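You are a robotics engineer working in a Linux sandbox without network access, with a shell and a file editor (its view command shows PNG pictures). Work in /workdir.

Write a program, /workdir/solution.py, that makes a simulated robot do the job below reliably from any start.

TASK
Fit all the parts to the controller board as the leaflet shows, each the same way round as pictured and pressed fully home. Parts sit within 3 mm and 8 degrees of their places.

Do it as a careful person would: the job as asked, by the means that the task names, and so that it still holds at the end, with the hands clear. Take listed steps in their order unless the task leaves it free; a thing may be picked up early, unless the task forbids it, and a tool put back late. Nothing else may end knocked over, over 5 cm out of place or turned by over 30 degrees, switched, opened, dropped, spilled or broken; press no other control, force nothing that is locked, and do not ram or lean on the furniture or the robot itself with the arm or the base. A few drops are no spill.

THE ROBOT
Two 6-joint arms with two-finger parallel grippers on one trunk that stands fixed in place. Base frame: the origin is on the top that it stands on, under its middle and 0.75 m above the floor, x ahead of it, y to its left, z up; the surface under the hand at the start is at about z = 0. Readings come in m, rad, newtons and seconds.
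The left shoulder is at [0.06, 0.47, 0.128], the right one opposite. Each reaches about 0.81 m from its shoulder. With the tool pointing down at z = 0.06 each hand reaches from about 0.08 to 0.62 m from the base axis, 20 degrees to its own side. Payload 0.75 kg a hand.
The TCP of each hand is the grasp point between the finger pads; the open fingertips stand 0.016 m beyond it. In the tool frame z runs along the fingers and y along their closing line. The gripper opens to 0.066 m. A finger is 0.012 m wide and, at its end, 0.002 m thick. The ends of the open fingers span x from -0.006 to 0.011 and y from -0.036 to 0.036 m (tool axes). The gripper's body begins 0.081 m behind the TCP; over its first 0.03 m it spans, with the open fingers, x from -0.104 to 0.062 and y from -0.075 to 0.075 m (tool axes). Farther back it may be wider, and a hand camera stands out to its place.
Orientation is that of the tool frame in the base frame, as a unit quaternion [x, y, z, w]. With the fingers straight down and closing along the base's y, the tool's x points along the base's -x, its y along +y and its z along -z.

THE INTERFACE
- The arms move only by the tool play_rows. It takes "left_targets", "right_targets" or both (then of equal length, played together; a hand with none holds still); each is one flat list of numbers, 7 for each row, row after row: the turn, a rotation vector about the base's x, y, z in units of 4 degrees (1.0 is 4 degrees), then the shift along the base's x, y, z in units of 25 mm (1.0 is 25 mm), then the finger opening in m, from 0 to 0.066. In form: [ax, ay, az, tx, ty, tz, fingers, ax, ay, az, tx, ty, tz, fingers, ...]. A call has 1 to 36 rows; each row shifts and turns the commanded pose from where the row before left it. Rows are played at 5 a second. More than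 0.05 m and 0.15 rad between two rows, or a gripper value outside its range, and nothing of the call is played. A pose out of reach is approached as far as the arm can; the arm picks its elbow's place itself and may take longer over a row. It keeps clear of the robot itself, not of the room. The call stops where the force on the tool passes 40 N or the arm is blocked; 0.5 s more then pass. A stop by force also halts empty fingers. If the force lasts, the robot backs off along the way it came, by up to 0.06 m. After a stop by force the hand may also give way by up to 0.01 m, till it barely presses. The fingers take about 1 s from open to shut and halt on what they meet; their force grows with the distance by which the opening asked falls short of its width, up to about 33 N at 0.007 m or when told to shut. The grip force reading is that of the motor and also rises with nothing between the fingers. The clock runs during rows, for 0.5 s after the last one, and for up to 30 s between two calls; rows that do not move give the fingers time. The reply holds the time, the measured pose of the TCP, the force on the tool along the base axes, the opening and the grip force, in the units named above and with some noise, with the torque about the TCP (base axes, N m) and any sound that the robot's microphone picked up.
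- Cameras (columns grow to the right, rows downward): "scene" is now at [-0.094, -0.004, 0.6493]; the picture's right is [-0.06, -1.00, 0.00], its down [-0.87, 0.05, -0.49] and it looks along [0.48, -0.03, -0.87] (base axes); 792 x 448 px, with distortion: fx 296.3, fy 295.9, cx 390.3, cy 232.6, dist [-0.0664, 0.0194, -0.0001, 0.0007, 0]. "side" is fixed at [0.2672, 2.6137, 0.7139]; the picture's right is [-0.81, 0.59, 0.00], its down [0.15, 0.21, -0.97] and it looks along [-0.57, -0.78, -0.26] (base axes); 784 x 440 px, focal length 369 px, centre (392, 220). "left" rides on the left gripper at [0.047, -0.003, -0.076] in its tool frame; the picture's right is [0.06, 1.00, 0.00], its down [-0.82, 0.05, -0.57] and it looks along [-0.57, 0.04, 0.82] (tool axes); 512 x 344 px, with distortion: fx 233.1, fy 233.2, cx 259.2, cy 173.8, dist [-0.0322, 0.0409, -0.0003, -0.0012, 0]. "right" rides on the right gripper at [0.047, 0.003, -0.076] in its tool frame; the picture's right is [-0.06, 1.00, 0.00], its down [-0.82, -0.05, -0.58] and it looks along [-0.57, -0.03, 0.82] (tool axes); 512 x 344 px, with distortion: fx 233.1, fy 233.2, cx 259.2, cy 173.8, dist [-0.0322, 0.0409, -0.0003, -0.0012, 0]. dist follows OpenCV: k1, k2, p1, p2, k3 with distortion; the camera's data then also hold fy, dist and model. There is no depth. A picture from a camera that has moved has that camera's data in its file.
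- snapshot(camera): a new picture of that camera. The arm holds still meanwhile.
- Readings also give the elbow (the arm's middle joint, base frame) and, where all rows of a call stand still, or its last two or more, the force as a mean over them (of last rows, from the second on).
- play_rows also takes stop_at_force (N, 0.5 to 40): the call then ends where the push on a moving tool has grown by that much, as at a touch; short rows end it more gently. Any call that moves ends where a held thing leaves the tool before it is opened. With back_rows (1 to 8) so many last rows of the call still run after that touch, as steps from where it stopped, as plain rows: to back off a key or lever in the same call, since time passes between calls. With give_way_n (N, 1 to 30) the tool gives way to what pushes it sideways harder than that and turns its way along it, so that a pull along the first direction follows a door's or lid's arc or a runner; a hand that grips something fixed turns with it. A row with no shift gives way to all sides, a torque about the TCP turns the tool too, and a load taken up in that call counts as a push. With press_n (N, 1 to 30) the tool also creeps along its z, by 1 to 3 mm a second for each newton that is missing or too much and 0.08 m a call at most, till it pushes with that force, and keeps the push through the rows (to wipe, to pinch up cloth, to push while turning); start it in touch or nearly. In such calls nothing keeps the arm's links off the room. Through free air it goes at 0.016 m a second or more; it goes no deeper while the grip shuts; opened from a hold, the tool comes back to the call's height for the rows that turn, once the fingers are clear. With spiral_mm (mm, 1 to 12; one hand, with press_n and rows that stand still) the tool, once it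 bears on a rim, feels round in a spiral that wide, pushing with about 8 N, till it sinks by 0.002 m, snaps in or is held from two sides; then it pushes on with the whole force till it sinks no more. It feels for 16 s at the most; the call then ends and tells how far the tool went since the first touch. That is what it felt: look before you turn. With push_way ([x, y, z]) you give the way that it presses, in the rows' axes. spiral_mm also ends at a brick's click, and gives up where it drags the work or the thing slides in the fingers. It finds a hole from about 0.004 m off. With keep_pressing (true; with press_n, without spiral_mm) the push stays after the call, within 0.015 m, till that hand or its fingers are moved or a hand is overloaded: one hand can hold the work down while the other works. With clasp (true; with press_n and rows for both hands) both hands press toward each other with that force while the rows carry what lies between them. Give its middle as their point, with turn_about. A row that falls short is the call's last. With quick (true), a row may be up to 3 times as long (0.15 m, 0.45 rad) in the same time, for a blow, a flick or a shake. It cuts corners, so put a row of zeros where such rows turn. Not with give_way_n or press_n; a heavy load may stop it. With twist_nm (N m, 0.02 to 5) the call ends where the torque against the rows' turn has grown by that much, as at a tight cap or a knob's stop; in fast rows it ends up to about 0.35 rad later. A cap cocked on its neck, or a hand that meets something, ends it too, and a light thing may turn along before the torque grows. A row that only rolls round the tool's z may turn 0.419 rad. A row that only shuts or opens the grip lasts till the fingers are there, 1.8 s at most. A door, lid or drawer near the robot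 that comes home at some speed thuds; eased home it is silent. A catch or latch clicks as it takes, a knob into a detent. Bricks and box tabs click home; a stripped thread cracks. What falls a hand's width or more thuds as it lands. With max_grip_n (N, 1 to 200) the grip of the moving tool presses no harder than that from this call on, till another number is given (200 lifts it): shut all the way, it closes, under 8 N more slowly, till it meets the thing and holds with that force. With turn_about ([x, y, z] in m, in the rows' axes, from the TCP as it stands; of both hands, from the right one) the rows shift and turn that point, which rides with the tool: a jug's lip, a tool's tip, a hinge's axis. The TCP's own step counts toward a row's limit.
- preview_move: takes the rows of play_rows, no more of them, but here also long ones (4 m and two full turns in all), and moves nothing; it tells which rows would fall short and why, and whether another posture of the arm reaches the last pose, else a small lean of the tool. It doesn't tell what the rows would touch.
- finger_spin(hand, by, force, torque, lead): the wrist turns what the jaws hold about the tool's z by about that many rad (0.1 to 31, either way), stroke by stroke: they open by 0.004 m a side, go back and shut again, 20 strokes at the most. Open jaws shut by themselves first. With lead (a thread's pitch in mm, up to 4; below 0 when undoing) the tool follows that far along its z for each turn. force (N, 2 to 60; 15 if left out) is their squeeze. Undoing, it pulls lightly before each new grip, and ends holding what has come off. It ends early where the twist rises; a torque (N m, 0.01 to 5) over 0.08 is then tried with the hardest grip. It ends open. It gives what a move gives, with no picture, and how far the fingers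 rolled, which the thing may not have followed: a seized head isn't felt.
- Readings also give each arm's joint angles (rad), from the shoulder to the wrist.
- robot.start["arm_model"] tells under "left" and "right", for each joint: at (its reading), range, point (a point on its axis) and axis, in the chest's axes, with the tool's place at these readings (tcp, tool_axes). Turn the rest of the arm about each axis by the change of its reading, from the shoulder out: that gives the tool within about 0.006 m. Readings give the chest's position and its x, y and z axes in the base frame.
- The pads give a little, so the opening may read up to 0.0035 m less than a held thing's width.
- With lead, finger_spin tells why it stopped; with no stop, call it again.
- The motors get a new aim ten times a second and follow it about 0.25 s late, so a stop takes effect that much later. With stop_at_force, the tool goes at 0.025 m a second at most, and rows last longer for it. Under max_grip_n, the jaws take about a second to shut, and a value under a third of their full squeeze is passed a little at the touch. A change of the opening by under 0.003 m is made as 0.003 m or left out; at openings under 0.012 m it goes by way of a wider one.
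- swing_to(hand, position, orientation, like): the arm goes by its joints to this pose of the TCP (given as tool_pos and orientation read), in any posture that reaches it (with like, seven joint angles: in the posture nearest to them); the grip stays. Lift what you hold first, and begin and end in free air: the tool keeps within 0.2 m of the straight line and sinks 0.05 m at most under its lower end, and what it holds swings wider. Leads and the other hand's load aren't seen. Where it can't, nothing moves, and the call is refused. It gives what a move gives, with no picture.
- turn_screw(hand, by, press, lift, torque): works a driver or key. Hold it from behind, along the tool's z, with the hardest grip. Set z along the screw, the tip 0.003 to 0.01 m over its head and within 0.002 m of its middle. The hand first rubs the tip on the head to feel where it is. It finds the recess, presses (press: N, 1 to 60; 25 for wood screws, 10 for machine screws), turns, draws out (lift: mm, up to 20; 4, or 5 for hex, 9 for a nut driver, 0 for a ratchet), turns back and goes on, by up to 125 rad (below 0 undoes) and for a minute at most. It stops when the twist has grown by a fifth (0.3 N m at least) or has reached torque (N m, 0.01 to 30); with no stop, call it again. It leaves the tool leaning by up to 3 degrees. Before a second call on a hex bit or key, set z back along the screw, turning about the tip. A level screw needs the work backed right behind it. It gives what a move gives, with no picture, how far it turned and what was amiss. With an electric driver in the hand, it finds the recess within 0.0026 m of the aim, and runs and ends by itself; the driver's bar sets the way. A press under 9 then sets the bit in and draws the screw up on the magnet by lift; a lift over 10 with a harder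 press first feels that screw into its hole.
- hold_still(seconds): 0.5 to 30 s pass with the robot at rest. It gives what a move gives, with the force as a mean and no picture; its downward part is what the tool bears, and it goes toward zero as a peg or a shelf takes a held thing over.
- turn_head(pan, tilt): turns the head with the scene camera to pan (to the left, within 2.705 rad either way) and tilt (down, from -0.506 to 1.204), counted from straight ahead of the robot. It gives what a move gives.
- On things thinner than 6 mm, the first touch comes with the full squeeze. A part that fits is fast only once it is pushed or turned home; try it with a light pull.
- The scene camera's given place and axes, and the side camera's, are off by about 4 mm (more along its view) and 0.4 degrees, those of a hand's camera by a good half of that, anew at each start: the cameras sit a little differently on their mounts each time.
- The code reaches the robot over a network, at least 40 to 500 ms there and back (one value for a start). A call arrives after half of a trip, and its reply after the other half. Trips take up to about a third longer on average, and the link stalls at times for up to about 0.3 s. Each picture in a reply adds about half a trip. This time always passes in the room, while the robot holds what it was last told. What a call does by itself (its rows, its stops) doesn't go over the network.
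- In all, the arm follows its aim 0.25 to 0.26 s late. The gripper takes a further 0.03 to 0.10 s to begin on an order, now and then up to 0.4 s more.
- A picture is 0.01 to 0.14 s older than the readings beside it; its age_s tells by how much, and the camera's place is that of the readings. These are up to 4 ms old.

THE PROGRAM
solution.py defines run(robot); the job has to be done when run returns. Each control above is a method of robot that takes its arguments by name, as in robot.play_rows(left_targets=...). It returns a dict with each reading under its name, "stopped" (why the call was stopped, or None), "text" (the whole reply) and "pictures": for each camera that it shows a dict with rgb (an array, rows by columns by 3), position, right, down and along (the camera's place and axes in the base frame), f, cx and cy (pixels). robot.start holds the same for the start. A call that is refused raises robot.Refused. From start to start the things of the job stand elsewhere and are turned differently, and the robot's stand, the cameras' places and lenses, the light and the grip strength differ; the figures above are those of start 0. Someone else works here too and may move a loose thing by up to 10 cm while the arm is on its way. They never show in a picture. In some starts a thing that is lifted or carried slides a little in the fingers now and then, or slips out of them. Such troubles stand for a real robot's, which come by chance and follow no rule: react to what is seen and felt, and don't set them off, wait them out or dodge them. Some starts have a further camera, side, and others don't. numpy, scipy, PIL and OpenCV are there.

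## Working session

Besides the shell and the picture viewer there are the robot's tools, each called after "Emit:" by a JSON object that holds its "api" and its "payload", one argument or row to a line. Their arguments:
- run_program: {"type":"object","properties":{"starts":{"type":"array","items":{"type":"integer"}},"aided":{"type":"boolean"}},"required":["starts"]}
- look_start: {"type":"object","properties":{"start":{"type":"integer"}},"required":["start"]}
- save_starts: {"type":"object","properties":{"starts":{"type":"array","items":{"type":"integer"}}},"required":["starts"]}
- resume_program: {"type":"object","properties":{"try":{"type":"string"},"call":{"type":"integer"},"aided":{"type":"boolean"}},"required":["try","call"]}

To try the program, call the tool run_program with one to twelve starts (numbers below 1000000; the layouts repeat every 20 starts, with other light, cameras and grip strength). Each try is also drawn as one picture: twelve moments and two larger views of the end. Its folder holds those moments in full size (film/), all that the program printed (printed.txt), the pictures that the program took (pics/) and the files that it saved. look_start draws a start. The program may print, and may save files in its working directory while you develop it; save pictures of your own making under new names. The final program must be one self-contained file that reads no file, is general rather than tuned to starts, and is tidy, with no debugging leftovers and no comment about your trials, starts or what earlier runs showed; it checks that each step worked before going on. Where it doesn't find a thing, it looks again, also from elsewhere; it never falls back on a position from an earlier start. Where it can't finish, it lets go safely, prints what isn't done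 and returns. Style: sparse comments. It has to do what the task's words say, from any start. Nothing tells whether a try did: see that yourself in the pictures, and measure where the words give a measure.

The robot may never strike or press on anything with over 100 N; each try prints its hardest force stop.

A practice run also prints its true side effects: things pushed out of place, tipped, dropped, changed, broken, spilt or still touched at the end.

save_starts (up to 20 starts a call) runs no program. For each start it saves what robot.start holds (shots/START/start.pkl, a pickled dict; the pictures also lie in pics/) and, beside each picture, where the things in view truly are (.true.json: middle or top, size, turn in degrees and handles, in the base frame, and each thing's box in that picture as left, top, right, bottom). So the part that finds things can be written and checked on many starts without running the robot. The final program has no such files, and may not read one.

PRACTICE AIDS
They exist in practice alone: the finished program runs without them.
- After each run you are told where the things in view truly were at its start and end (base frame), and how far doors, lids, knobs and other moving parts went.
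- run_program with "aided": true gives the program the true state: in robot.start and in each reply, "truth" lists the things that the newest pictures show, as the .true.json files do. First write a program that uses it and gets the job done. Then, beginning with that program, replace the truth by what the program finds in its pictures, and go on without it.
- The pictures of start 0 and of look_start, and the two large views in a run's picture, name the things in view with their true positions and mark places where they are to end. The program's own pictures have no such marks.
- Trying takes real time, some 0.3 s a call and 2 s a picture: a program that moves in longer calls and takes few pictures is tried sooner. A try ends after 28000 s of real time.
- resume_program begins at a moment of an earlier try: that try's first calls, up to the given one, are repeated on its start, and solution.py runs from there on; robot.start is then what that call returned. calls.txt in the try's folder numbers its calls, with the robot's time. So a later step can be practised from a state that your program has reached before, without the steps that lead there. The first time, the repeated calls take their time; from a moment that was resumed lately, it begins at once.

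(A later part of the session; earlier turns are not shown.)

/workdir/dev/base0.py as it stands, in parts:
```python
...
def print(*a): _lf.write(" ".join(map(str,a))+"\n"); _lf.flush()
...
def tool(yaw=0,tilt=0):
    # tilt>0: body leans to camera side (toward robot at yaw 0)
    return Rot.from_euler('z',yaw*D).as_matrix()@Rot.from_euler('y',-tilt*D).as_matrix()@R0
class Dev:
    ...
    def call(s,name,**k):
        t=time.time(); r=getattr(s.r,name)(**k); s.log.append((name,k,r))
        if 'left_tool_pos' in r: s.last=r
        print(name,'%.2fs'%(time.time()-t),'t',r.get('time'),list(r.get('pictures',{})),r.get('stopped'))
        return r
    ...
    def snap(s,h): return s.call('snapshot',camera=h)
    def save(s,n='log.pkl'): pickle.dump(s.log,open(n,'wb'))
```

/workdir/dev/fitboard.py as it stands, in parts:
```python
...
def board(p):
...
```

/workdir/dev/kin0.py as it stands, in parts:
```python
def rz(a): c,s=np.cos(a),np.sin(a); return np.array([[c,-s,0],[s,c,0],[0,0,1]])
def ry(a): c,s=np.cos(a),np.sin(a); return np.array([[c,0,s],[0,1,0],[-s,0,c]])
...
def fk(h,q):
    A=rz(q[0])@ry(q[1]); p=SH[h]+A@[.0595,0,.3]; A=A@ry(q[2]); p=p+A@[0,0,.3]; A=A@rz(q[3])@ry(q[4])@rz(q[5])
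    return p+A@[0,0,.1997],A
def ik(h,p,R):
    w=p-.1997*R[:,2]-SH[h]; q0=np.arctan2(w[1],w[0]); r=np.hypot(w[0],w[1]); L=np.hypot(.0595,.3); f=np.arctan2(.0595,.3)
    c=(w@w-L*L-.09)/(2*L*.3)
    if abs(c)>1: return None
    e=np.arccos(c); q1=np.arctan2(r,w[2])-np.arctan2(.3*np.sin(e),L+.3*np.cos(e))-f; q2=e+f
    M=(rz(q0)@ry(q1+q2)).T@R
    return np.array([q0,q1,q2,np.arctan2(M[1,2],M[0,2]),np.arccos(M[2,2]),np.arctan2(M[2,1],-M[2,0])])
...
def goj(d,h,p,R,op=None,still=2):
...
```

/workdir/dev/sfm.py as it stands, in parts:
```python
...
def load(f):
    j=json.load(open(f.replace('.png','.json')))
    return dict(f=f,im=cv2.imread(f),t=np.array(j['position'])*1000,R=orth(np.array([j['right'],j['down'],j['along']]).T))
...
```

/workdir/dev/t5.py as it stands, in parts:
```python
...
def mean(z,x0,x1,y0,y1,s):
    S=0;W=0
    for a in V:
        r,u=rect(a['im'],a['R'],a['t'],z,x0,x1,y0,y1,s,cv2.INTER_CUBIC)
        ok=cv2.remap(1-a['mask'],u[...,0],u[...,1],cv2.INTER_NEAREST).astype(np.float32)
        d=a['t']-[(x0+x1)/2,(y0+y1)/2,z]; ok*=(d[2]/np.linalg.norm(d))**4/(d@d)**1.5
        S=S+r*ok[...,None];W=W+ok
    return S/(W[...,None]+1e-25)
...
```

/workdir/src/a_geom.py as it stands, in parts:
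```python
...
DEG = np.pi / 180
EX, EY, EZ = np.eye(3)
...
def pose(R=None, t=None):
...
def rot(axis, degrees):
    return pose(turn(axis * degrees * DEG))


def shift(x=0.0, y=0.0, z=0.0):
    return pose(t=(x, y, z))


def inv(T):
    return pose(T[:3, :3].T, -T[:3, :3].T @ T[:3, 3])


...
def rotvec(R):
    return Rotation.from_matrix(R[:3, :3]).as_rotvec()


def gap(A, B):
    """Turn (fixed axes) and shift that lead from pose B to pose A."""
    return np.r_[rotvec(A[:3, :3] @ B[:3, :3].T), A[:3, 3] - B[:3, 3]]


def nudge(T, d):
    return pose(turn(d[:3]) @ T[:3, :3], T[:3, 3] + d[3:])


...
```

View /workdir/v/a.png

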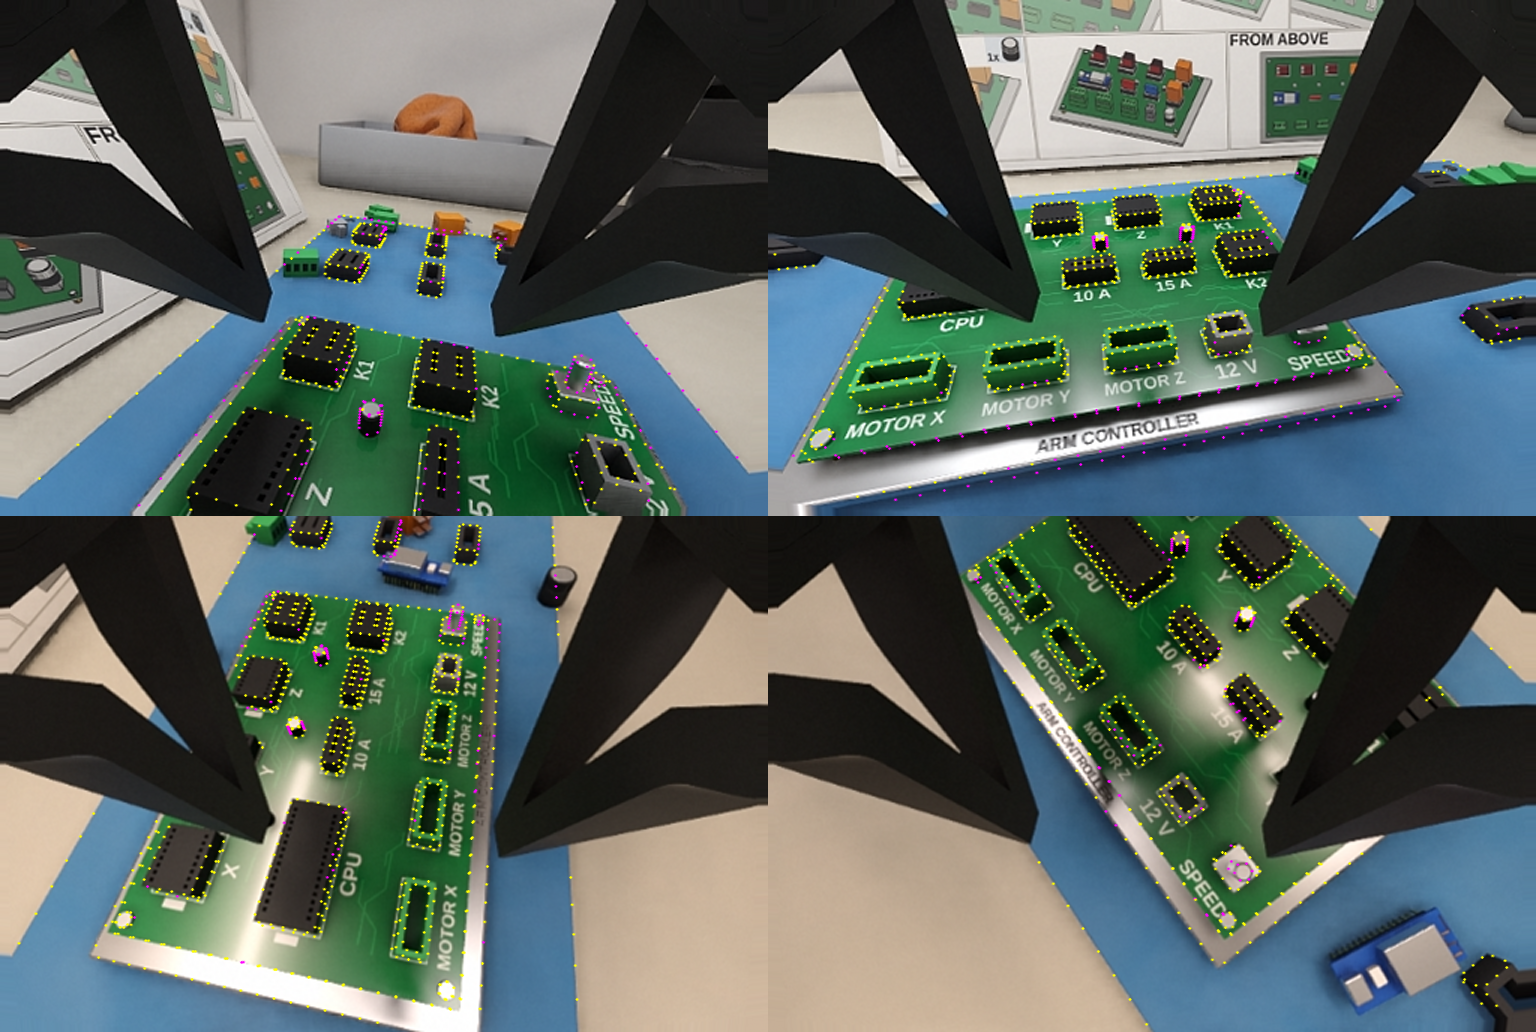

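```bash
cd /workdir; cat > dev/t7.py <<'EOF'
import sys,pickle; sys.path.insert(0,'dev')
exec(open('src/a_geom.py').read()); exec(open('dev/kin0.py').read())
from scipy.optimize import least_squares
np.set_printoptions(precision=2,suppress=True,linewidth=160)
A=pickle.load(open('dev/sfm3.pkl','rb')); p,Ts=pickle.load(open('dev/board.pkl','rb'))
B=shift(325-.85,-70,0.2)@rot(EZ,-90)
st=pickle.load(open('shots/0/start.pkl','rb'))
def orth(M): U,_,V=np.linalg.svd(M); return U@V
Cs={'left':[],'right':[]}
for s in range(20):
    st=pickle.load(open(f'shots/{s}/start.pkl','rb'))
    for h in Cs:
        c=st['pictures'][h]; m=st['arm_model'][h]
        Cs[h].append(inv(pose(orth(np.array(m['tool_axes']).T),np.array(m['tcp'])*1000+[0,0,128]))@pose(orth(np.array([c['right'],c['down'],c['along']]).T),c['position']*1000))
for h in Cs: print(h,np.mean([C[:3,3] for C in Cs[h]],0),np.std([C[:3,3] for C in Cs[h]],0),np.mean([rotvec(C) for C in Cs[h]],0)/DEG,np.std([rotvec(C) for C in Cs[h]],0)/DEG)
C=pose(orth(np.mean([C[:3,:3] for C in Cs['left']],0)),np.mean([C[:3,3] for C in Cs['left']],0))
for run in ['003_start6','003_start5','003_start1']:
    Q=[];E=[]
    for a,T in zip(A,Ts):
        if a['run']!=run: continue
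        r=pose(a['Rr'],a['tr']+[325,-70,0])@inv(C); t=B@T@inv(C)
        q=ik('left',r[:3,3]/1000,r[:3,:3]); Q.append(q); E.append(t)
    Q=np.array(Q)
    def F(q): p,R=fk('left',q); return pose(R,p*1000)
    e=np.array([gap(t,F(q)) for q,t in zip(Q,E)]); e[:,:3]/=DEG
    print(run,len(Q),'mean',e.mean(0),'sd',e.std(0))
    def tau(q):
        def U(q):
            A=rz(q[0])@ry(q[1]); e=A@[.0595,0,.3]; A=A@ry(q[2]); w=e+A@[0,0,.3]; A=A@rz(q[3])@ry(q[4])@rz(q[5]); g=w+A@[-.005,0,.09]
            return 9.81*(.8*e[2]*.7+.7*(e[2]+w[2])/2+.8*g[2])
        return np.array([(U(q+np.eye(6)[i]*1e-4)-U(q))/1e-4 for i in range(6)])
    TAU=np.array([tau(q) for q in Q])
    for mode in (0,1,2,3):
        def res(x):
            out=[]
            for q,t,u in zip(Q,E,TAU):
                dq=x[:6]*DEG+(mode in(1,3))*x[12:18]*DEG*u+(mode>=2)*x[18:24]*DEG*np.tanh(u/.03)
                d=gap(t,F(q+dq)@nudge(np.eye(4),np.r_[x[6:9]*DEG,x[9:12]])); out.append(np.r_[d[:3]/DEG*3,d[3:]])
            return np.r_[np.ravel(out),x*.05,x[6:9]*2]
        o=least_squares(res,np.zeros(24)); r=o.fun[:len(Q)*6].reshape(-1,6)/[3,3,3,1,1,1]
        print(' mode',mode,'sd',r.std(0),'\n     ',o.x[:6],o.x[6:12],o.x[12:18],o.x[18:])
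    dq=np.array([ik('left',(t@inv(nudge(np.eye(4),np.r_[o.x[6:9]*DEG,o.x[9:12]])))[:3,3]/1000,t[:3,:3])-q for q,t in zip(Q,E)])/DEG
    if run[-1]=='6': print(np.c_[Q,TAU[:,1:5],dq][:24])
EOF
python3 dev/t7.py
```

```text
left [ 46.73  -2.57 -75.79] [0.67 0.85 0.11] [-28.08 -26.46  83.62] [0.05 0.05 0.06]
right [ 47.07   3.16 -75.61] [0.63 0.59 0.12] [-26.87 -28.54  90.2 ] [0.05 0.05 0.06]
003_start6 35 mean [0.33 1.65 1.   2.28 5.32 1.79] sd [0.21 0.14 0.35 1.25 1.66 1.8 ]
 mode 0 sd [0.05 0.1  0.08 0.23 0.51 0.28] 
      [ 0.89  0.03 -0.02 -1.41  0.91  0.08] [-0.06  0.09  0.    1.23  0.46 -2.68] [0. 0. 0. 0. 0. 0.] [0. 0. 0. 0. 0. 0.]
 mode 1 sd [0.06 0.08 0.07 0.23 0.44 0.3 ] 
      [ 0.89  0.13  0.66 -1.4   0.89  0.08] [-0.04  0.09  0.    1.3   0.49 -3.29] [ 0.   -0.    0.21  0.53 -0.03 -2.14] [0. 0. 0. 0. 0. 0.]
 mode 2 sd [0.06 0.09 0.06 0.18 0.49 0.28] 
      [ 0.89  0.04 -0.01 -1.4   0.89  0.08] [-0.05  0.1   0.    1.27  0.46 -3.02] [ 0. -0.  0.  0.  0. -0.] [ 0.   -0.04  0.01  0.08  0.02 -1.53]
 mode 3 sd [0.06 0.08 0.06 0.21 0.44 0.3 ] 
      [ 0.89  0.06  0.33 -1.4   0.9   0.08] [-0.03  0.09  0.    1.3   0.48 -3.26] [-0.   -0.    0.22  0.33 -0.07 -0.05] [-0.   -0.06 -0.33  0.04  0.01 -1.59]
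[[-1.07  0.85  0.82 -0.23  1.19  0.63 -8.94 -3.6  -0.17 -0.22  0.82  0.43 -0.75 -1.27  1.35 -0.24]
 [-1.09  0.82  0.94 -0.3   0.86  0.52 -8.97 -3.71 -0.17 -0.36  0.78  0.46 -0.8  -1.1   1.37 -0.44]
 [-1.14  0.93  0.61  0.02  1.74  0.31 -8.9  -3.33  0.    0.06  0.86  0.56 -0.93 -1.29  1.52  0.09]
 [-1.06  0.84  0.9  -0.27  0.89  0.48 -9.03 -3.72 -0.16 -0.36  0.78  0.43 -0.74 -1.15  1.31 -0.39]
 [-1.19  0.81  0.8  -0.02  1.57  0.17 -8.61 -3.4  -0.02 -0.01  0.82  0.33 -0.43 -1.29  1.21  0.01]
 [-1.1   0.79  0.92 -0.    1.57  0.18 -8.44 -3.3  -0.01  0.06  0.88  0.32 -0.47 -1.33  1.27  0.06]
 [-1.15  0.62  1.27 -0.1   0.64  0.14 -8.15 -3.66 -0.04 -0.44  0.84  0.2  -0.26 -1.33  1.11 -0.08]
 [-1.17  0.82  0.86 -0.02  1.14  0.02 -8.88 -3.63 -0.02 -0.26  0.84  0.42 -0.68 -1.32  1.34 -0.01]
 [-1.15  0.39  1.72 -0.04  0.48  0.05 -6.72 -3.32 -0.01 -0.41  0.94  0.11 -0.05 -1.36  0.98  0.08]
 [-1.07  0.56  1.28 -0.02  1.22  0.02 -7.61 -3.36 -0.01 -0.1   0.88  0.13 -0.16 -1.33  1.13 -0.04]
 [-1.11  0.36  1.72  0.12  0.6  -0.25 -6.55 -3.3   0.05 -0.34  1.03  0.07 -0.07 -1.72  1.09  0.37]
 [-1.18  0.41  1.59  0.15  0.78 -0.37 -6.89 -3.38  0.08 -0.28  0.93  0.14 -0.1  -1.36  1.03  0.07]
 [-1.02  0.61  0.8   0.06  1.42 -0.19 -8.06 -3.59  0.05 -0.25  0.91  0.68 -1.29 -1.45  1.71  0.14]
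 [-1.25  0.37  1.79  0.77  0.51 -1.15 -6.54 -3.21  0.21 -0.19  1.05  0.1  -0.02 -1.84  0.82  0.58]
 [-1.11  0.45  1.26  0.14  1.17 -0.52 -7.29 -3.56  0.11 -0.21  0.95  0.18 -0.18 -1.48  1.06  0.21]
 [-1.33  0.72  1.06  0.63  1.01 -1.16 -8.51 -3.6   0.37 -0.19  0.94  0.15 -0.11 -1.51  0.8   0.42]
 [-1.11  0.89  0.71 -0.19  1.77 -0.73 -8.73 -3.26 -0.11  0.12  0.81  0.25 -0.29 -1.31  1.1  -0.07]
 [-1.09  0.69  0.87  0.02  1.59 -0.76 -8.18 -3.41  0.04 -0.02  0.88  0.4  -0.62 -1.37  1.31  0.13]
 [-1.19  0.76  0.94  0.21  1.29 -0.95 -8.52 -3.49  0.17 -0.13  0.89  0.13 -0.07 -1.38  0.89  0.16]
 [-1.27  0.72  1.12  0.44  1.11 -1.15 -8.34 -3.44  0.29 -0.13  0.96  0.1  -0.02 -1.44  0.79  0.28]
 [-1.29  0.86  0.77  0.25  1.38 -1.07 -8.89 -3.5   0.21 -0.11  0.92  0.21 -0.21 -1.42  1.    0.24]
 [-1.28  0.61  1.06  0.41  1.39 -1.34 -7.89 -3.44  0.31 -0.05  0.89  0.1  -0.01 -1.3   0.85  0.2 ]
 [-1.13  0.57  1.27 -0.04  1.33 -1.26 -7.53 -3.27  0.01 -0.    0.92  0.06  0.03 -1.35  0.93  0.07]
 [-1.23  0.7   1.04  0.15  1.39 -1.44 -8.18 -3.35  0.14 -0.01  0.91  0.07  0.08 -1.35  0.81  0.16]]
003_start5 33 mean [ 2.08 -1.22 -0.44  1.59  1.41 -1.25] sd [0.18 0.38 0.37 1.2  0.98 1.95]
 mode 0 sd [0.05 0.09 0.11 0.33 0.75 0.46] 
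      [-0.4   1.03 -1.34  1.86  1.58 -0.15] [-0.27 -0.04 -0.   -0.37  0.56 -1.8 ] [0. 0. 0. 0. 0. 0.] [0. 0. 0. 0. 0. 0.]
 mode 1 sd [0.06 0.09 0.09 0.33 0.68 0.42] 
      [-0.4   1.5  -0.56  1.87  1.59 -0.17] [-0.22 -0.03 -0.   -0.33  0.62 -2.62] [ 0.    0.04  0.26  0.53  0.   -0.95] [0. 0. 0. 0. 0. 0.]
 mode 2 sd [0.05 0.09 0.09 0.35 0.71 0.47] 
      [-0.4   0.54 -0.67  1.86  1.56 -0.15] [-0.26 -0.03 -0.   -0.32  0.57 -2.22] [ 0.  0.  0. -0. -0. -0.] [-0.   -0.54  0.67  0.08  0.04 -1.01]
 mode 3 sd [0.06 0.09 0.09 0.34 0.67 0.42] 
      [-0.4   0.75 -0.3   1.87  1.59 -0.17] [-0.23 -0.04 -0.   -0.35  0.64 -2.59] [-0.    0.04  0.25  0.37 -0.18 -0.02] [ 0.   -0.75  0.3   0.03  0.04 -0.8 ]
003_start1 36 mean [-2.13  0.38 -2.77 -4.71 -3.29  1.78] sd [1.03 1.1  0.64 1.5  0.92 2.32]
 mode 0 sd [0.16 0.15 0.15 0.71 1.36 0.69] 
      [-0.04 -1.33  1.81 -1.94 -2.25  3.37] [-0.08  0.11  0.   -1.14  0.22  2.25] [0. 0. 0. 0. 0. 0.] [0. 0. 0. 0. 0. 0.]
 mode 1 sd [0.25 0.15 0.11 0.55 1.2  0.5 ] 
      [-0.03 -2.1   0.79 -1.93 -2.2   3.39] [-0.1   0.13  0.   -1.1   0.01  3.33] [-0.   -0.07 -0.34 -0.81  0.56 -0.3 ] [0. 0. 0. 0. 0. 0.]
 mode 2 sd [0.21 0.15 0.12 0.6  1.28 0.68] 
      [-0.05 -0.69  0.91 -1.93 -2.18  3.36] [-0.08  0.09  0.   -1.21  0.21  2.6 ] [-0. -0. -0. -0.  0.  0.] [-0.    0.69 -0.91 -0.14  0.07  0.1 ]
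 mode 3 sd [0.25 0.15 0.11 0.56 1.19 0.5 ] 
      [-0.03 -1.05  0.39 -1.93 -2.21  3.39] [-0.11  0.12  0.   -1.13  0.04  3.33] [ 0.   -0.07 -0.35 -0.57  0.44 -0.  ] [-0.    1.05 -0.38 -0.05  0.03 -0.18]
```

```bash
cd /workdir; cat dev/base0.py dev/kin0.py > solution.py; cat >> solution.py <<'EOF'
def run(robot):
    d=Dev(robot); out=[]
    park={'left':np.array([.2,.38,.2]),'right':np.array([.2,-.38,.2])}
    for h in park: goj(d,h,park[h],tool(0,0))
    for h,p,R in [('left',[.32,-.07,.08],tool(0,0)),('left',[.2,.1,.06],tool(0,0)),('right',[.32,-.07,.09],tool(-120,0)),('right',[.32,-.07,.09],tool(-180,-35))]:
        goj(d,h,np.array(p),R); q0=ik(h,np.array(p),R)
        for k in [12,10,8,6,4,2,0,-2,-4,-6,-8,-10,-12,None,-10,-8,-6,-4,-2,0,2,4,6,8,10,12,None,12.3,12.6,12.9,-12,12,-12]:
            if k is None: r=d.call('hold_still',seconds=3)
            else:
                q=q0+k*np.array([.001,.0015,.0015,.002,.002,.002]); r=goj(d,h,*fk(h,q),still=1)
            out.append((h,k,q,{a:b for a,b in r.items() if a.startswith(h)}))
        if h=='left':
            for o in (.066,.05,.035,.02,.012,.005,0):
                goj(d,h,np.array([.15,.15,.08]),tool(0,-25),op=o,still=6); d.snap(h)
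        elif R[2,2]>-.9:
            goj(d,h,np.array([.3,-.15,.15]),tool(-120,0))
            for o in (.066,.05,.035,.02,.012,.005,0):
                goj(d,h,np.array([.15,-.15,.08]),tool(0,-25),op=o,still=6); d.snap(h)
        goj(d,h,park[h],tool(0,0),op=.066)
    pickle.dump(out,open('out.pkl','wb')); d.save()
EOF
```

```text
(no output)
```

Emit:
{"api": "run_program", "payload": {
  "starts": [6]
}}

```text
start 6: the program crashed; ended at 5 s after 2 calls; force stops 0; side effects: none; picture: runs/005_start6/film.png
truly, at the start (base frame, m): processor module middle [0.425, 0.172, 0.014], turned -140.0 degrees; driver module middle [0.302, 0.116, 0.014], turned 112.0 degrees; driver module middle [0.396, 0.241, 0.008], turned 75.0 degrees; driver module middle [0.283, 0.228, 0.01], turned 22.0 degrees; plug-in relay middle [0.275, -0.346, 0.014], turned -40.0 degrees; plug-in relay middle [0.321, -0.355, 0.014], turned 107.0 degrees; blade fuse middle [0.416, 0.09, 0.008], turned 107.0 degrees; blade fuse middle [0.361, 0.106, 0.008], turned 95.0 degrees; terminal plug middle [0.38, -0.333, 0.013], turned 0.0 degrees; terminal plug middle [0.394, -0.373, 0.008], turned -25.0 degrees; terminal plug middle [0.416, -0.231, 0.013], turned -156.0 degrees; power plug middle [0.414, -0.304, 0.012], turned 126.0 degrees; controller board middle [0.325, -0.07, 0.023], turned -90.0 degrees; controller kit board middle [0.325, -0.07, 0.008], turned -90.0 degrees; controller leaflet middle [0.561, -0.137, 0.133], turned -93.0 degrees; test lead middle [0.288, 0.437, 0.009]
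truly, at the end (base frame, m): processor module middle [0.425, 0.172, 0.014], turned -140.0 degrees; driver module middle [0.302, 0.116, 0.014], turned 112.0 degrees; driver module middle [0.396, 0.241, 0.008], turned 75.0 degrees; driver module middle [0.283, 0.228, 0.01], turned 22.0 degrees; plug-in relay middle [0.275, -0.346, 0.014], turned -40.0 degrees; plug-in relay middle [0.321, -0.355, 0.014], turned 107.0 degrees; blade fuse middle [0.416, 0.09, 0.008], turned 107.0 degrees; blade fuse middle [0.361, 0.106, 0.008], turned 95.0 degrees; terminal plug middle [0.38, -0.333, 0.013], turned 0.0 degrees; terminal plug middle [0.394, -0.373, 0.008], turned -25.0 degrees; terminal plug middle [0.416, -0.231, 0.013], turned -156.0 degrees; power plug middle [0.414, -0.304, 0.012], turned 126.0 degrees; test lead middle [0.204, 0.437, 0.009]; test lead middle [0.288, 0.437, 0.009]; test lead middle [0.372, 0.438, 0.009]; banana plug middle [0.309, 0.56, 0.012], turned 0.0 degrees
Traceback (most recent call last):
  File "solution.py", line 69, in run
    goj(d,h,np.array(p),R); q0=ik(h,np.array(p),R)
    ~~~^^^^^^^^^^^^^^^^^^^
  File "solution.py", line 55, in goj
    P=[(p0+(p-p0)*t,fk(h,q0+(q1-q0)*t)[1]) for t in np.linspace(0,1,n+1)]; P[0]=d.cmd[h]
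                             ~~^~~
TypeError: unsupported operand type(s) for -: 'NoneType' and 'float'
```

```bash
cd /workdir; cat > dev/t8.py <<'EOF'
import sys,pickle,glob
exec(open('src/a_geom.py').read()); exec(open('dev/kin0.py').read())
np.set_printoptions(precision=1,suppress=True,linewidth=160)
O=pickle.load(open(sorted(glob.glob('runs/*/out.pkl'))[-1],'rb'))
for n,(h,k,q,r) in enumerate(O):
    m=ik(h,np.array(r[h+'_tool_pos']),Rotation.from_quat(r[h+'_orientation']).as_matrix())
    if n<33 or n%33 in(0,12,25,30,31,32): print(h[0],k,(m-q)*1000,r[h+'_force'],r[h+'_ft_torque'] if n>=33 else '')
EOF
python3 dev/t8.py
```

```text
Traceback (most recent call last):
  File "/workdir/dev/t8.py", line 4, in <module>
    O=pickle.load(open(sorted(glob.glob('runs/*/out.pkl'))[-1],'rb'))
                       ~~~~~~~~~~~~~~~~~~~~~~~~~~~~~~~~~~~^^^^
IndexError: list index out of range
```

```bash
cd /workdir; sed -i "s/('left',\[.32,-.07,.08\]/('left',[.32,0.0,.08]/" solution.py
```

```text
(no output)
```

Emit:
{"api": "run_program", "payload": {
  "starts": [6],
  "aided": true
}}

```text
start 6: the program ran to its end; ended at 253 s after 186 calls; force stops 0; side effects: none; picture: runs/006_start6/film.png
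truly, at the start (base frame, m): processor module middle [0.425, 0.172, 0.014], turned -140.0 degrees; driver module middle [0.302, 0.116, 0.014], turned 112.0 degrees; driver module middle [0.396, 0.241, 0.008], turned 75.0 degrees; driver module middle [0.283, 0.228, 0.01], turned 22.0 degrees; plug-in relay middle [0.275, -0.346, 0.014], turned -40.0 degrees; plug-in relay middle [0.321, -0.355, 0.014], turned 107.0 degrees; blade fuse middle [0.416, 0.09, 0.008], turned 107.0 degrees; blade fuse middle [0.361, 0.106, 0.008], turned 95.0 degrees; terminal plug middle [0.38, -0.333, 0.013], turned 0.0 degrees; terminal plug middle [0.394, -0.373, 0.008], turned -25.0 degrees; terminal plug middle [0.416, -0.231, 0.013], turned -156.0 degrees; power plug middle [0.414, -0.304, 0.012], turned 126.0 degrees; controller board middle [0.325, -0.07, 0.023], turned -90.0 degrees; controller kit board middle [0.325, -0.07, 0.008], turned -90.0 degrees; controller leaflet middle [0.561, -0.137, 0.133], turned -93.0 degrees; test lead middle [0.288, 0.437, 0.009]
truly, at the end (base frame, m): processor module middle [0.425, 0.172, 0.014], turned -140.0 degrees; plug-in relay middle [0.275, -0.346, 0.014], turned -40.0 degrees; plug-in relay middle [0.321, -0.355, 0.014], turned 107.0 degrees; terminal plug middle [0.38, -0.333, 0.013], turned 0.0 degrees; terminal plug middle [0.394, -0.373, 0.008], turned -25.0 degrees; terminal plug middle [0.416, -0.231, 0.013], turned -156.0 degrees; power plug middle [0.414, -0.304, 0.012], turned 126.0 degrees; speed knob middle [0.224, -0.013, 0.014], turned -178.0 degrees; test lead middle [0.204, 0.437, 0.009]; test lead middle [0.288, 0.437, 0.009]; test lead middle [0.372, 0.438, 0.009]; orange t-shirt middle [0.365, -0.614,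 0.039], its own corners (two of the hem, then the upper outer ends) [[0.37, -0.533, 0.006], [0.388, -0.609, 0.005], [0.267, -0.63, 0.005], [0.438, -0.553, 0.007]], the middle of its top edge [0.313, -0.706, 0.006], 17% lying open; shirt tub middle [0.355, -0.605, 0.04], turned -180.0 degrees; test lead middle [0.456, 0.438, 0.009]; lead board middle [0.456, 0.468, 0.003], turned 0.0 degrees; controller board middle [0.325, -0.07, 0.023], turned -90.0 degrees
```

```bash
cd /workdir; python3 dev/t8.py
```

```text
l 12 [ -4.9 -12.7   4.9   1.   -8.8  -6.3] [1.4, -3.2, 3.6] 
l 10 [-2.9 -9.   9.8  1.5 -5.3  0.1] [2.6, -4.5, 2.8] 
l 8 [-1.1 -6.2 13.4  5.5 -1.8  4. ] [0.7, -0.5, 1.6] 
l 6 [ 1.3 -3.3 18.   3.6 -5.2 -0.9] [0.5, 0.5, 1.1] 
l 4 [  0.9  -0.   20.2   6.1 -11.4   0.9] [3.5, -7.3, 1.4] 
l 2 [  1.1   1.5  25.4   6.1 -15.    3.6] [6.6, -11.3, 1.2] 
l 0 [ 0.1  5.4 25.8  8.1 -8.2 -5.1] [-1.9, 4.4, -4.4] 
l -2 [ 2.   8.6 22.8  2.8 -7.1 -1.8] [3.3, -5.8, -2.1] 
l -4 [ 0.4  9.8 28.5  7.5 -6.6  0.4] [4.0, -6.6, -2.4] 
l -6 [  2.4  12.3  30.    7.5 -12.1   5. ] [5.7, -9.7, -2.9] 
l -8 [  2.5  14.   30.9   8.6 -10.1  -2.4] [5.7, -10.4, -3.4] 
l -10 [ 3.5 14.9 33.5  8.  -7.8 -0.7] [3.9, -5.5, -4.8] 
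l -12 [ 1.  15.4 31.7  9.1 -6.4 -0.8] [2.4, -5.1, -4.9] 
l None [  0.7  11.   34.3   9.8 -11.8  -1.2] [2.8, -5.4, -4.1] 
l -10 [ -1.2   6.6  33.6   5.7 -21.2  -5. ] [11.7, -21.5, 0.7] 
l -8 [ -3.3   2.8  31.2   1.  -17.8  -9. ] [2.5, -6.2, -2.6] 
l -6 [ -4.5   0.4  27.4   5.1 -19.1  -5.5] [6.0, -14.2, 1.7] 
l -4 [ -4.5  -3.   25.6   4.  -14.1  -5.9] [2.7, -2.2, -0.3] 
l -2 [ -5.   -6.4  24.7   3.7 -17.2  -9. ] [1.9, -5.7, -0.1] 
l 0 [ -3.2  -9.4  22.   -1.  -14.3   1. ] [0.2, -1.8, 1.9] 
l 2 [ -2.6 -12.9  21.3   4.2 -16.1   0.2] [0.3, -0.1, 1.2] 
l 4 [ -2.7 -14.9  21.9   0.7 -15.8  -1.9] [0.4, -1.9, 1.9] 
l 6 [ -3.7 -16.9  25.7   0.8 -16.1  -5.6] [-0.9, 1.2, 2.8] 
l 8 [ -1.1 -17.5  27.7  -3.4 -15.9  -3. ] [2.7, -4.5, 3.4] 
l 10 [ -3.4 -18.8  26.9   3.  -18.2  -0.8] [1.9, -3.7, 4.4] 
l 12 [ -3.2 -20.8  31.8  -0.4 -22.2  -2.8] [2.0, -4.2, 2.9] 
l None [ -2.9 -18.8  31.    0.7 -21.7  -2.6] [-3.4, 6.6, 0.4] 
l 12.3 [ -3.7 -17.   27.8   1.3 -15.5  -3.8] [-1.7, 2.5, 3.0] 
l 12.6 [ -3.9 -17.7  28.5   0.7 -16.9  -4.3] [-1.3, 1.9, 1.2] 
l 12.9 [ -2.2 -14.7  27.6  -0.9 -10.7  -0.7] [-9.0, 14.6, -1.2] 
l -12 [-1.  18.6 24.5 10.  -0.7  1. ] [1.7, -2.5, -5.4] 
l 12 [ -4.6 -14.8  18.2   3.3 -12.   -4.5] [-1.7, 4.0, 1.7] 
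l -12 [ 0.4 20.2 28.7 10.  -6.4  0.5] [2.4, -3.5, -6.7] 
l 12 [ -6.6 -23.9  16.6   5.9 -13.5  -7.2] [0.6, -1.4, 3.2] [-0.32, 0.0, 0.06]
l -12 [-2.8  3.6 24.8  8.9  0.2 -7.5] [0.4, -1.3, -5.5] [0.33, -0.02, 0.0]
l 12 [ -7.9 -22.7  12.5   5.8 -10.6  -8.4] [0.5, -2.1, 4.0] [-0.13, 0.01, 0.02]
l -12 [-1.7  6.3 21.1  7.5  3.7 -7.8] [0.0, -0.4, -6.2] [0.33, 0.01, -0.05]
l 12 [ -4.8 -22.4  13.1   1.5 -10.1  -9.2] [0.2, -1.8, 3.9] [-0.27, -0.03, 0.1]
l -12 [-5.   4.5 25.5  7.3 -5.1 -4.8] [-0.7, 0.9, -6.9] [-0.19, -0.15, -0.08]
r 12 [-12.9 -18.1 -11.8 -20.8  21.8 -56.2] [-1.4, -2.5, 1.9] [0.24, -0.23, 0.01]
r -12 [ -5.8  14.   -8.1 -14.8  29.4 -48.1] [0.2, 1.7, -4.8] [-0.12, 0.17, -0.05]
r 12 [-12.6 -18.9 -10.4 -19.9  18.6 -56.2] [2.3, 1.8, 1.5] [0.1, -0.1, 0.03]
r -12 [ -8.8  15.1  -6.5 -12.9  25.8 -51.4] [2.3, 2.5, -4.8] [-0.24, 0.31, -0.05]
r 12 [-10.2 -16.3 -16.2 -25.2  19.9 -52.4] [0.7, 1.0, 3.0] [0.25, -0.28, 0.02]
r -12 [-10.5  16.8 -14.1 -13.7  34.3 -54.8] [0.9, 1.3, -4.5] [-0.22, 0.3, -0.04]
r 12 [ -9.4 -14.6 -15.2  -6.1  41.2 -70.3] [0.5, -0.3, 3.2] [0.27, -0.09, 0.28]
r -12 [-10.    9.2 -13.   11.4  44.8 -81.6] [0.0, 0.4, -5.1] [0.1, 0.1, -0.03]
r 12 [-13.3 -19.4 -12.   -1.3  34.1 -77.1] [0.7, 1.2, 1.9] [0.24, -0.11, 0.19]
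r -12 [ -3.    9.7  -7.3   3.9  51.7 -70.9] [0.1, 1.8, -5.1] [-0.24, 0.1, -0.28]
r 12 [ -9.  -18.5 -16.2  -2.1  41.  -75.5] [0.6, 0.4, 3.0] [0.23, -0.1, 0.22]
r -12 [ -6.1  12.1 -10.7   1.7  44.2 -73. ] [1.9, 6.2, -3.3] [-0.22, 0.11, -0.27]
```

```bash
cd /workdir; cat dev/base0.py dev/kin0.py > solution.py; cat >> solution.py <<'EOF'
def run(robot):
    d=Dev(robot); out=[]
    park={'left':np.array([.2,.38,.2]),'right':np.array([.2,-.38,.2])}
    goj(d,'left',park['left'],tool(0,0)); h='right'
    goj(d,h,np.array([.32,-.07,.08]),tool(0,0))
    def rec(tag,r): out.append((tag,{a:b for a,b in r.items() if a.startswith(h) or a=='time'}))
    def rows(tag,t,still=0,**k):
        rec(tag,d.call('play_rows',right_targets=[0,0,0]+[x/25 for x in t]+[.066]+[0,0,0,0,0,0,.066]*still,**k))
    rec('start',d.last)
    for i in range(6): rec('hold',d.call('hold_still',seconds=.5))
    for i in range(6): rows('zero',[0,0,0])
    for i in range(3): rows('zero8',[0,0,0],8)
    for ax in range(3):
        for s in (1,-1):
            for i in range(10): rows('xyz'[ax]+str(s),np.eye(3)[ax]*s*(1.5 if ax==2 else .7),1)
    for i in range(3):
        rows('up',[0,0,20],2); rows('down',[0,0,-20],2)
    for i in range(3):
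        rows('up',[0,0,20],2); rows('downslow',[0,0,-20],2,stop_at_force=30)
    pickle.dump(out,open('out.pkl','wb'))
EOF
cat > dev/t8.py <<'EOF'
import sys,pickle,glob
exec(open('src/a_geom.py').read()); exec(open('dev/kin0.py').read())
np.set_printoptions(precision=1,suppress=True,linewidth=160)
O=pickle.load(open(sorted(glob.glob('runs/*/out.pkl'))[-1],'rb')); h='right'; T0=None
for tag,r in O:
    T=pose(Rotation.from_quat(r[h+'_orientation']).as_matrix(),np.array(r[h+'_tool_pos'])*1000)
    if T0 is None: T0=T; q0=np.array(r[h+'_joint angles'])
    g=gap(T,T0); print(tag,g[3:],((np.array(r[h+'_joint angles'])-q0)*1000).round().astype(int)[[0,1,3,4,5,6]],np.round(r[h+'_force']).astype(int))
EOF
```

```text
(no output)
```

Emit:
{"api": "run_program", "payload": {
  "starts": [6],
  "aided": true
}}

```text
start 6: the program ran to its end; ended at 100 s after 89 calls; force stops 0; side effects: none; picture: runs/007_start6/film.png
truly, at the start (base frame, m): processor module middle [0.425, 0.172, 0.014], turned -140.0 degrees; driver module middle [0.302, 0.116, 0.014], turned 112.0 degrees; driver module middle [0.396, 0.241, 0.008], turned 75.0 degrees; driver module middle [0.283, 0.228, 0.01], turned 22.0 degrees; plug-in relay middle [0.275, -0.346, 0.014], turned -40.0 degrees; plug-in relay middle [0.321, -0.355, 0.014], turned 107.0 degrees; blade fuse middle [0.416, 0.09, 0.008], turned 107.0 degrees; blade fuse middle [0.361, 0.106, 0.008], turned 95.0 degrees; terminal plug middle [0.38, -0.333, 0.013], turned 0.0 degrees; terminal plug middle [0.394, -0.373, 0.008], turned -25.0 degrees; terminal plug middle [0.416, -0.231, 0.013], turned -156.0 degrees; power plug middle [0.414, -0.304, 0.012], turned 126.0 degrees; controller board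 middle [0.325, -0.07, 0.023], turned -90.0 degrees; controller kit board middle [0.325, -0.07, 0.008], turned -90.0 degrees; controller leaflet middle [0.561, -0.137, 0.133], turned -93.0 degrees; test lead middle [0.288, 0.437, 0.009]
truly, at the end (base frame, m): processor module middle [0.425, 0.172, 0.014], turned -140.0 degrees; driver module middle [0.302, 0.116, 0.014], turned 112.0 degrees; driver module middle [0.396, 0.241, 0.008], turned 75.0 degrees; driver module middle [0.283, 0.228, 0.01], turned 22.0 degrees; plug-in relay middle [0.275, -0.346, 0.014], turned -40.0 degrees; plug-in relay middle [0.321, -0.355, 0.014], turned 107.0 degrees; blade fuse middle [0.416, 0.09, 0.008], turned 107.0 degrees; blade fuse middle [0.361, 0.106, 0.008], turned 95.0 degrees; controller board middle [0.325, -0.07, 0.023], turned -90.0 degrees; controller kit board middle [0.325, -0.07, 0.008], turned -90.0 degrees; test lead middle [0.204, 0.437, 0.009]; test lead middle [0.288, 0.437, 0.009]; controller leaflet middle [0.561, -0.137, 0.133], turned -93.0 degrees; test lead middle [0.372, 0.438, 0.009]; banana plug middle [0.309, 0.56, 0.012], turned 0.0 degrees; banana plug middle [0.351, 0.56, 0.012], turned 0.0 degrees
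```

```bash
cd /workdir; python3 dev/t8.py | sed 's/  */ /g'
```

```text
start [0. 0. 0.] [0 0 0 0 0 0] [-1 -1 4]
hold [ 0. 0. -0.2] [0 0 0 0 0 0] [0 0 3]
hold [ 0. -0.1 -0.4] [ 0 2 0 0 -1 0] [0 1 4]
hold [-0.2 -0.2 -0.5] [ 0 2 1 0 -1 0] [0 1 3]
hold [-0.2 -0.3 -0.8] [ 0 2 1 0 -1 0] [0 0 3]
hold [-0.3 -0.4 -1. ] [ 0 2 1 0 -1 0] [1 1 2]
hold [-0.3 -0.3 -1.4] [ 0 2 1 0 -1 0] [0 1 2]
zero [-0.3 -0.3 -1.6] [ 0 2 1 0 -1 0] [0 0 2]
zero [-0.3 -0.4 -1.7] [ 0 2 1 0 -1 0] [0 1 3]
zero [-0.4 -0.4 -1.8] [ 0 2 3 0 -1 0] [0 0 2]
zero [-0.4 -0.4 -1.9] [ 0 2 3 0 -1 0] [0 0 3]
zero [-0.1 -0.7 -1.8] [ 0 2 3 0 -3 0] [0 0 3]
zero [-0.1 -0.7 -2. ] [ 0 4 3 0 -3 1] [0 0 2]
zero8 [-0.1 -0.8 -2.2] [ 0 4 3 0 -3 1] [ 0 -1 2]
zero8 [-0.4 -0.6 -2.2] [ 0 4 3 0 -3 1] [-1 0 1]
zero8 [-0.4 -0.7 -2.4] [ 0 4 3 0 -3 1] [ 0 -2 1]
x1 [-0.4 -0.6 -2.4] [ 0 4 3 0 -3 1] [-6 -8 0]
x1 [ 0.6 -0.9 -2.8] [-1 4 3 0 -3 0] [-5 -6 0]
x1 [ 1.5 -1.5 -3.7] [-3 7 1 0 -3 -2] [ -7 -10 -1]
x1 [ 2.2 -0.8 -3.3] [-3 9 0 0 -3 -2] [ -8 -11 -1]
x1 [ 3.6 -0.8 -3.2] [-7 9 -4 0 -1 -4] [ -8 -11 -2]
x1 [ 3.7 -0.7 -3.2] [-7 10 -6 0 -1 -4] [ -7 -10 -2]
x1 [ 5.1 -0.8 -3. ] [-8 12 -9 0 0 -7] [ -8 -11 -2]
x1 [ 5.2 -0.7 -3. ] [ -8 12 -11 0 0 -7] [ -7 -11 -2]
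x1 [ 6.2 -1.1 -2.8] [-12 14 -11 0 0 -9] [ -7 -10 -1]
x1 [ 6.3 -1.1 -2.8] [-12 14 -12 0 2 -9] [ -7 -11 -2]
x-1 [ 6.4 -1. -2.7] [-12 14 -12 0 2 -9] [ -7 -11 -1]
x-1 [ 6.5 -0.9 -2.7] [-12 14 -12 0 2 -9] [ -6 -10 -1]
x-1 [ 6.6 -0.9 -2.7] [-12 14 -12 -2 2 -9] [-4 -5 1]
x-1 [ 6.5 -1. -2.8] [-12 14 -12 -2 2 -9] [1 1 1]
x-1 [ 6.5 -1. -2.9] [-12 14 -12 -2 2 -9] [1 1 2]
x-1 [ 5.6 -1. -3.6] [-10 14 -11 -2 0 -7] [4 5 4]
x-1 [ 4.9 -1.3 -4.2] [-10 14 -9 -2 0 -7] [5 6 2]
x-1 [ 4.5 -1.2 -4.3] [-8 14 -7 -2 0 -6] [2 3 2]
x-1 [ 3.3 -1.5 -5.1] [-7 14 -6 -2 0 -4] [3 4 0]
x-1 [ 2.9 -1.3 -5.1] [-5 14 -4 -2 0 -4] [3 6 1]
y1 [ 2.4 -1.1 -5.3] [-5 14 -4 -2 0 -2] [5 6 2]
y1 [ 2.1 -0.9 -5.3] [-3 14 -4 -2 0 -2] [0 0 0]
y1 [ 2. -0.8 -5.3] [-3 14 -4 -2 0 0] [-4 -6 -2]
y1 [ 2. -0.6 -5.2] [-3 14 -6 -2 0 0] [-3 -6 -2]
y1 [ 2.6 0.7 -4. ] [-3 14 -9 -2 0 0] [ -6 -10 -2]
y1 [ 2.5 1.1 -3.6] [ -3 14 -11 -2 0 0] [ -6 -12 -3]
y1 [ 1.7 2.1 -3.4] [ 0 16 -12 -2 0 3] [ -7 -11 -2]
y1 [ 2. 3.1 -3.5] [ 0 19 -19 -2 6 3] [ -7 -11 -2]
y1 [ 1.9 3.3 -3.6] [ 2 21 -21 -2 6 3] [ -6 -11 -1]
y1 [ 1. 4.3 -3.7] [ 4 21 -21 -2 6 5] [ -7 -11 -2]
y-1 [ 1.1 4.5 -3.6] [ 4 21 -23 -2 6 5] [-5 -9 -1]
y-1 [ 1.1 4.5 -3.6] [ 4 23 -23 -2 6 5] [-1 -1 1]
y-1 [ 1.1 4.5 -3.7] [ 4 23 -23 -2 6 5] [-1 -2 1]
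y-1 [ 1.1 4.5 -3.8] [ 4 23 -23 -2 6 5] [1 2 2]
y-1 [ 1.1 4.4 -3.9] [ 4 23 -23 -2 6 5] [2 5 2]
y-1 [ 0.3 3.3 -5.3] [ 4 23 -18 -2 6 5] [4 7 2]
y-1 [ 0. 2.9 -6. ] [ 4 23 -14 -2 4 5] [5 8 2]
y-1 [ 0.4 1.7 -6.7] [ 2 21 -12 -2 4 3] [5 9 1]
y-1 [ 0.7 0.8 -8.1] [ 0 21 -7 -2 0 3] [ 5 10 1]
y-1 [ 0.6 -0.3 -8.7] [ 0 21 -4 -2 0 1] [ 7 11 0]
z1 [ 0.6 -0.4 -8.7] [-1 21 -4 -2 0 1] [ 5 8 -2]
z1 [ 0.4 -0.8 -8.5] [-1 21 -4 -2 2 1] [ 3 5 -4]
z1 [ 0.2 -1.4 -8.1] [-1 21 -4 -2 6 1] [ 2 2 -5]
z1 [ 0. -1.8 -7.8] [-1 19 -4 -2 9 1] [ 2 3 -6]
z1 [-0.4 -2.3 -7.5] [-1 19 -6 -2 14 1] [-1 -1 -6]
z1 [-0.7 -2.8 -7.1] [-1 19 -6 -2 18 1] [ 0 1 -8]
z1 [-0.4 -2.1 -5. ] [ -1 17 -12 -2 23 1] [ 0 1 -6]
z1 [-0.6 -2.4 -3.8] [ -1 17 -14 -2 28 1] [ 1 1 -7]
z1 [-0.7 -2.6 -2.3] [ -1 14 -14 -2 30 1] [ 1 2 -7]
z1 [-0.8 -2.8 -1.4] [ -1 12 -16 -2 34 1] [ 0 2 -6]
z-1 [-0.6 -2.6 -0.2] [ -1 12 -18 -2 34 1] [ 0 1 -5]
z-1 [-0.5 -2.5 0.1] [ -1 10 -18 -2 34 1] [ 3 5 -2]
z-1 [ 0.1 -1.7 0.1] [ -1 10 -18 -2 30 0] [ 5 8 -1]
z-1 [ 0.3 -1.4 0.2] [ -1 10 -18 -2 27 0] [5 7 0]
z-1 [ 0.6 -0.8 0.4] [ -1 10 -18 -2 25 0] [4 7 0]
z-1 [ 1. -0.4 0. ] [ -1 10 -16 -2 20 0] [ 5 10 2]
z-1 [ 0.8 -1. -1.1] [ -1 10 -11 -2 14 0] [5 9 1]
z-1 [ 1.1 -0.6 -1.1] [ -1 10 -11 -2 13 0] [5 7 3]
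z-1 [ 1.3 0. -1.9] [-1 9 -9 -2 7 0] [2 4 3]
z-1 [ 1.3 0.1 -2.9] [-1 9 -6 -2 0 0] [3 7 2]
up [-0.1 -2.3 4.4] [ -1 9 -30 -2 51 0] [ 0 0 -7]
down [ 1.4 -0.2 -3.3] [-1 9 -2 -2 -1 0] [3 5 3]
up [-0.5 -3. 3.2] [ -1 9 -25 -2 47 0] [ 1 1 -8]
down [ 1.3 -0.3 -3.5] [-1 9 0 -2 -3 0] [3 6 3]
up [-0.6 -3.5 4.8] [ -1 5 -25 -2 51 0] [ 1 2 -6]
down [ 0.6 -1.3 -3.3] [-1 5 3 -2 -3 0] [4 5 3]
up [-0.2 -2.7 5.7] [ -1 5 -28 -2 51 0] [-1 0 -6]
downslow [ 1.6 -0.2 -1. ] [-1 5 -4 -2 0 0] [2 4 3]
up [ 0. -2.8 6.3] [ -1 5 -30 -2 53 0] [ 0 0 -6]
downslow [2.1 0.4 0.4] [-3 4 -7 -2 4 0] [2 4 4]
up [ 0.1 -3.3 6.6] [ -3 4 -30 -2 54 0] [ 1 1 -7]
downslow [ 1.4 -1.3 -1.3] [-3 4 0 -2 2 0] [3 6 2]
```

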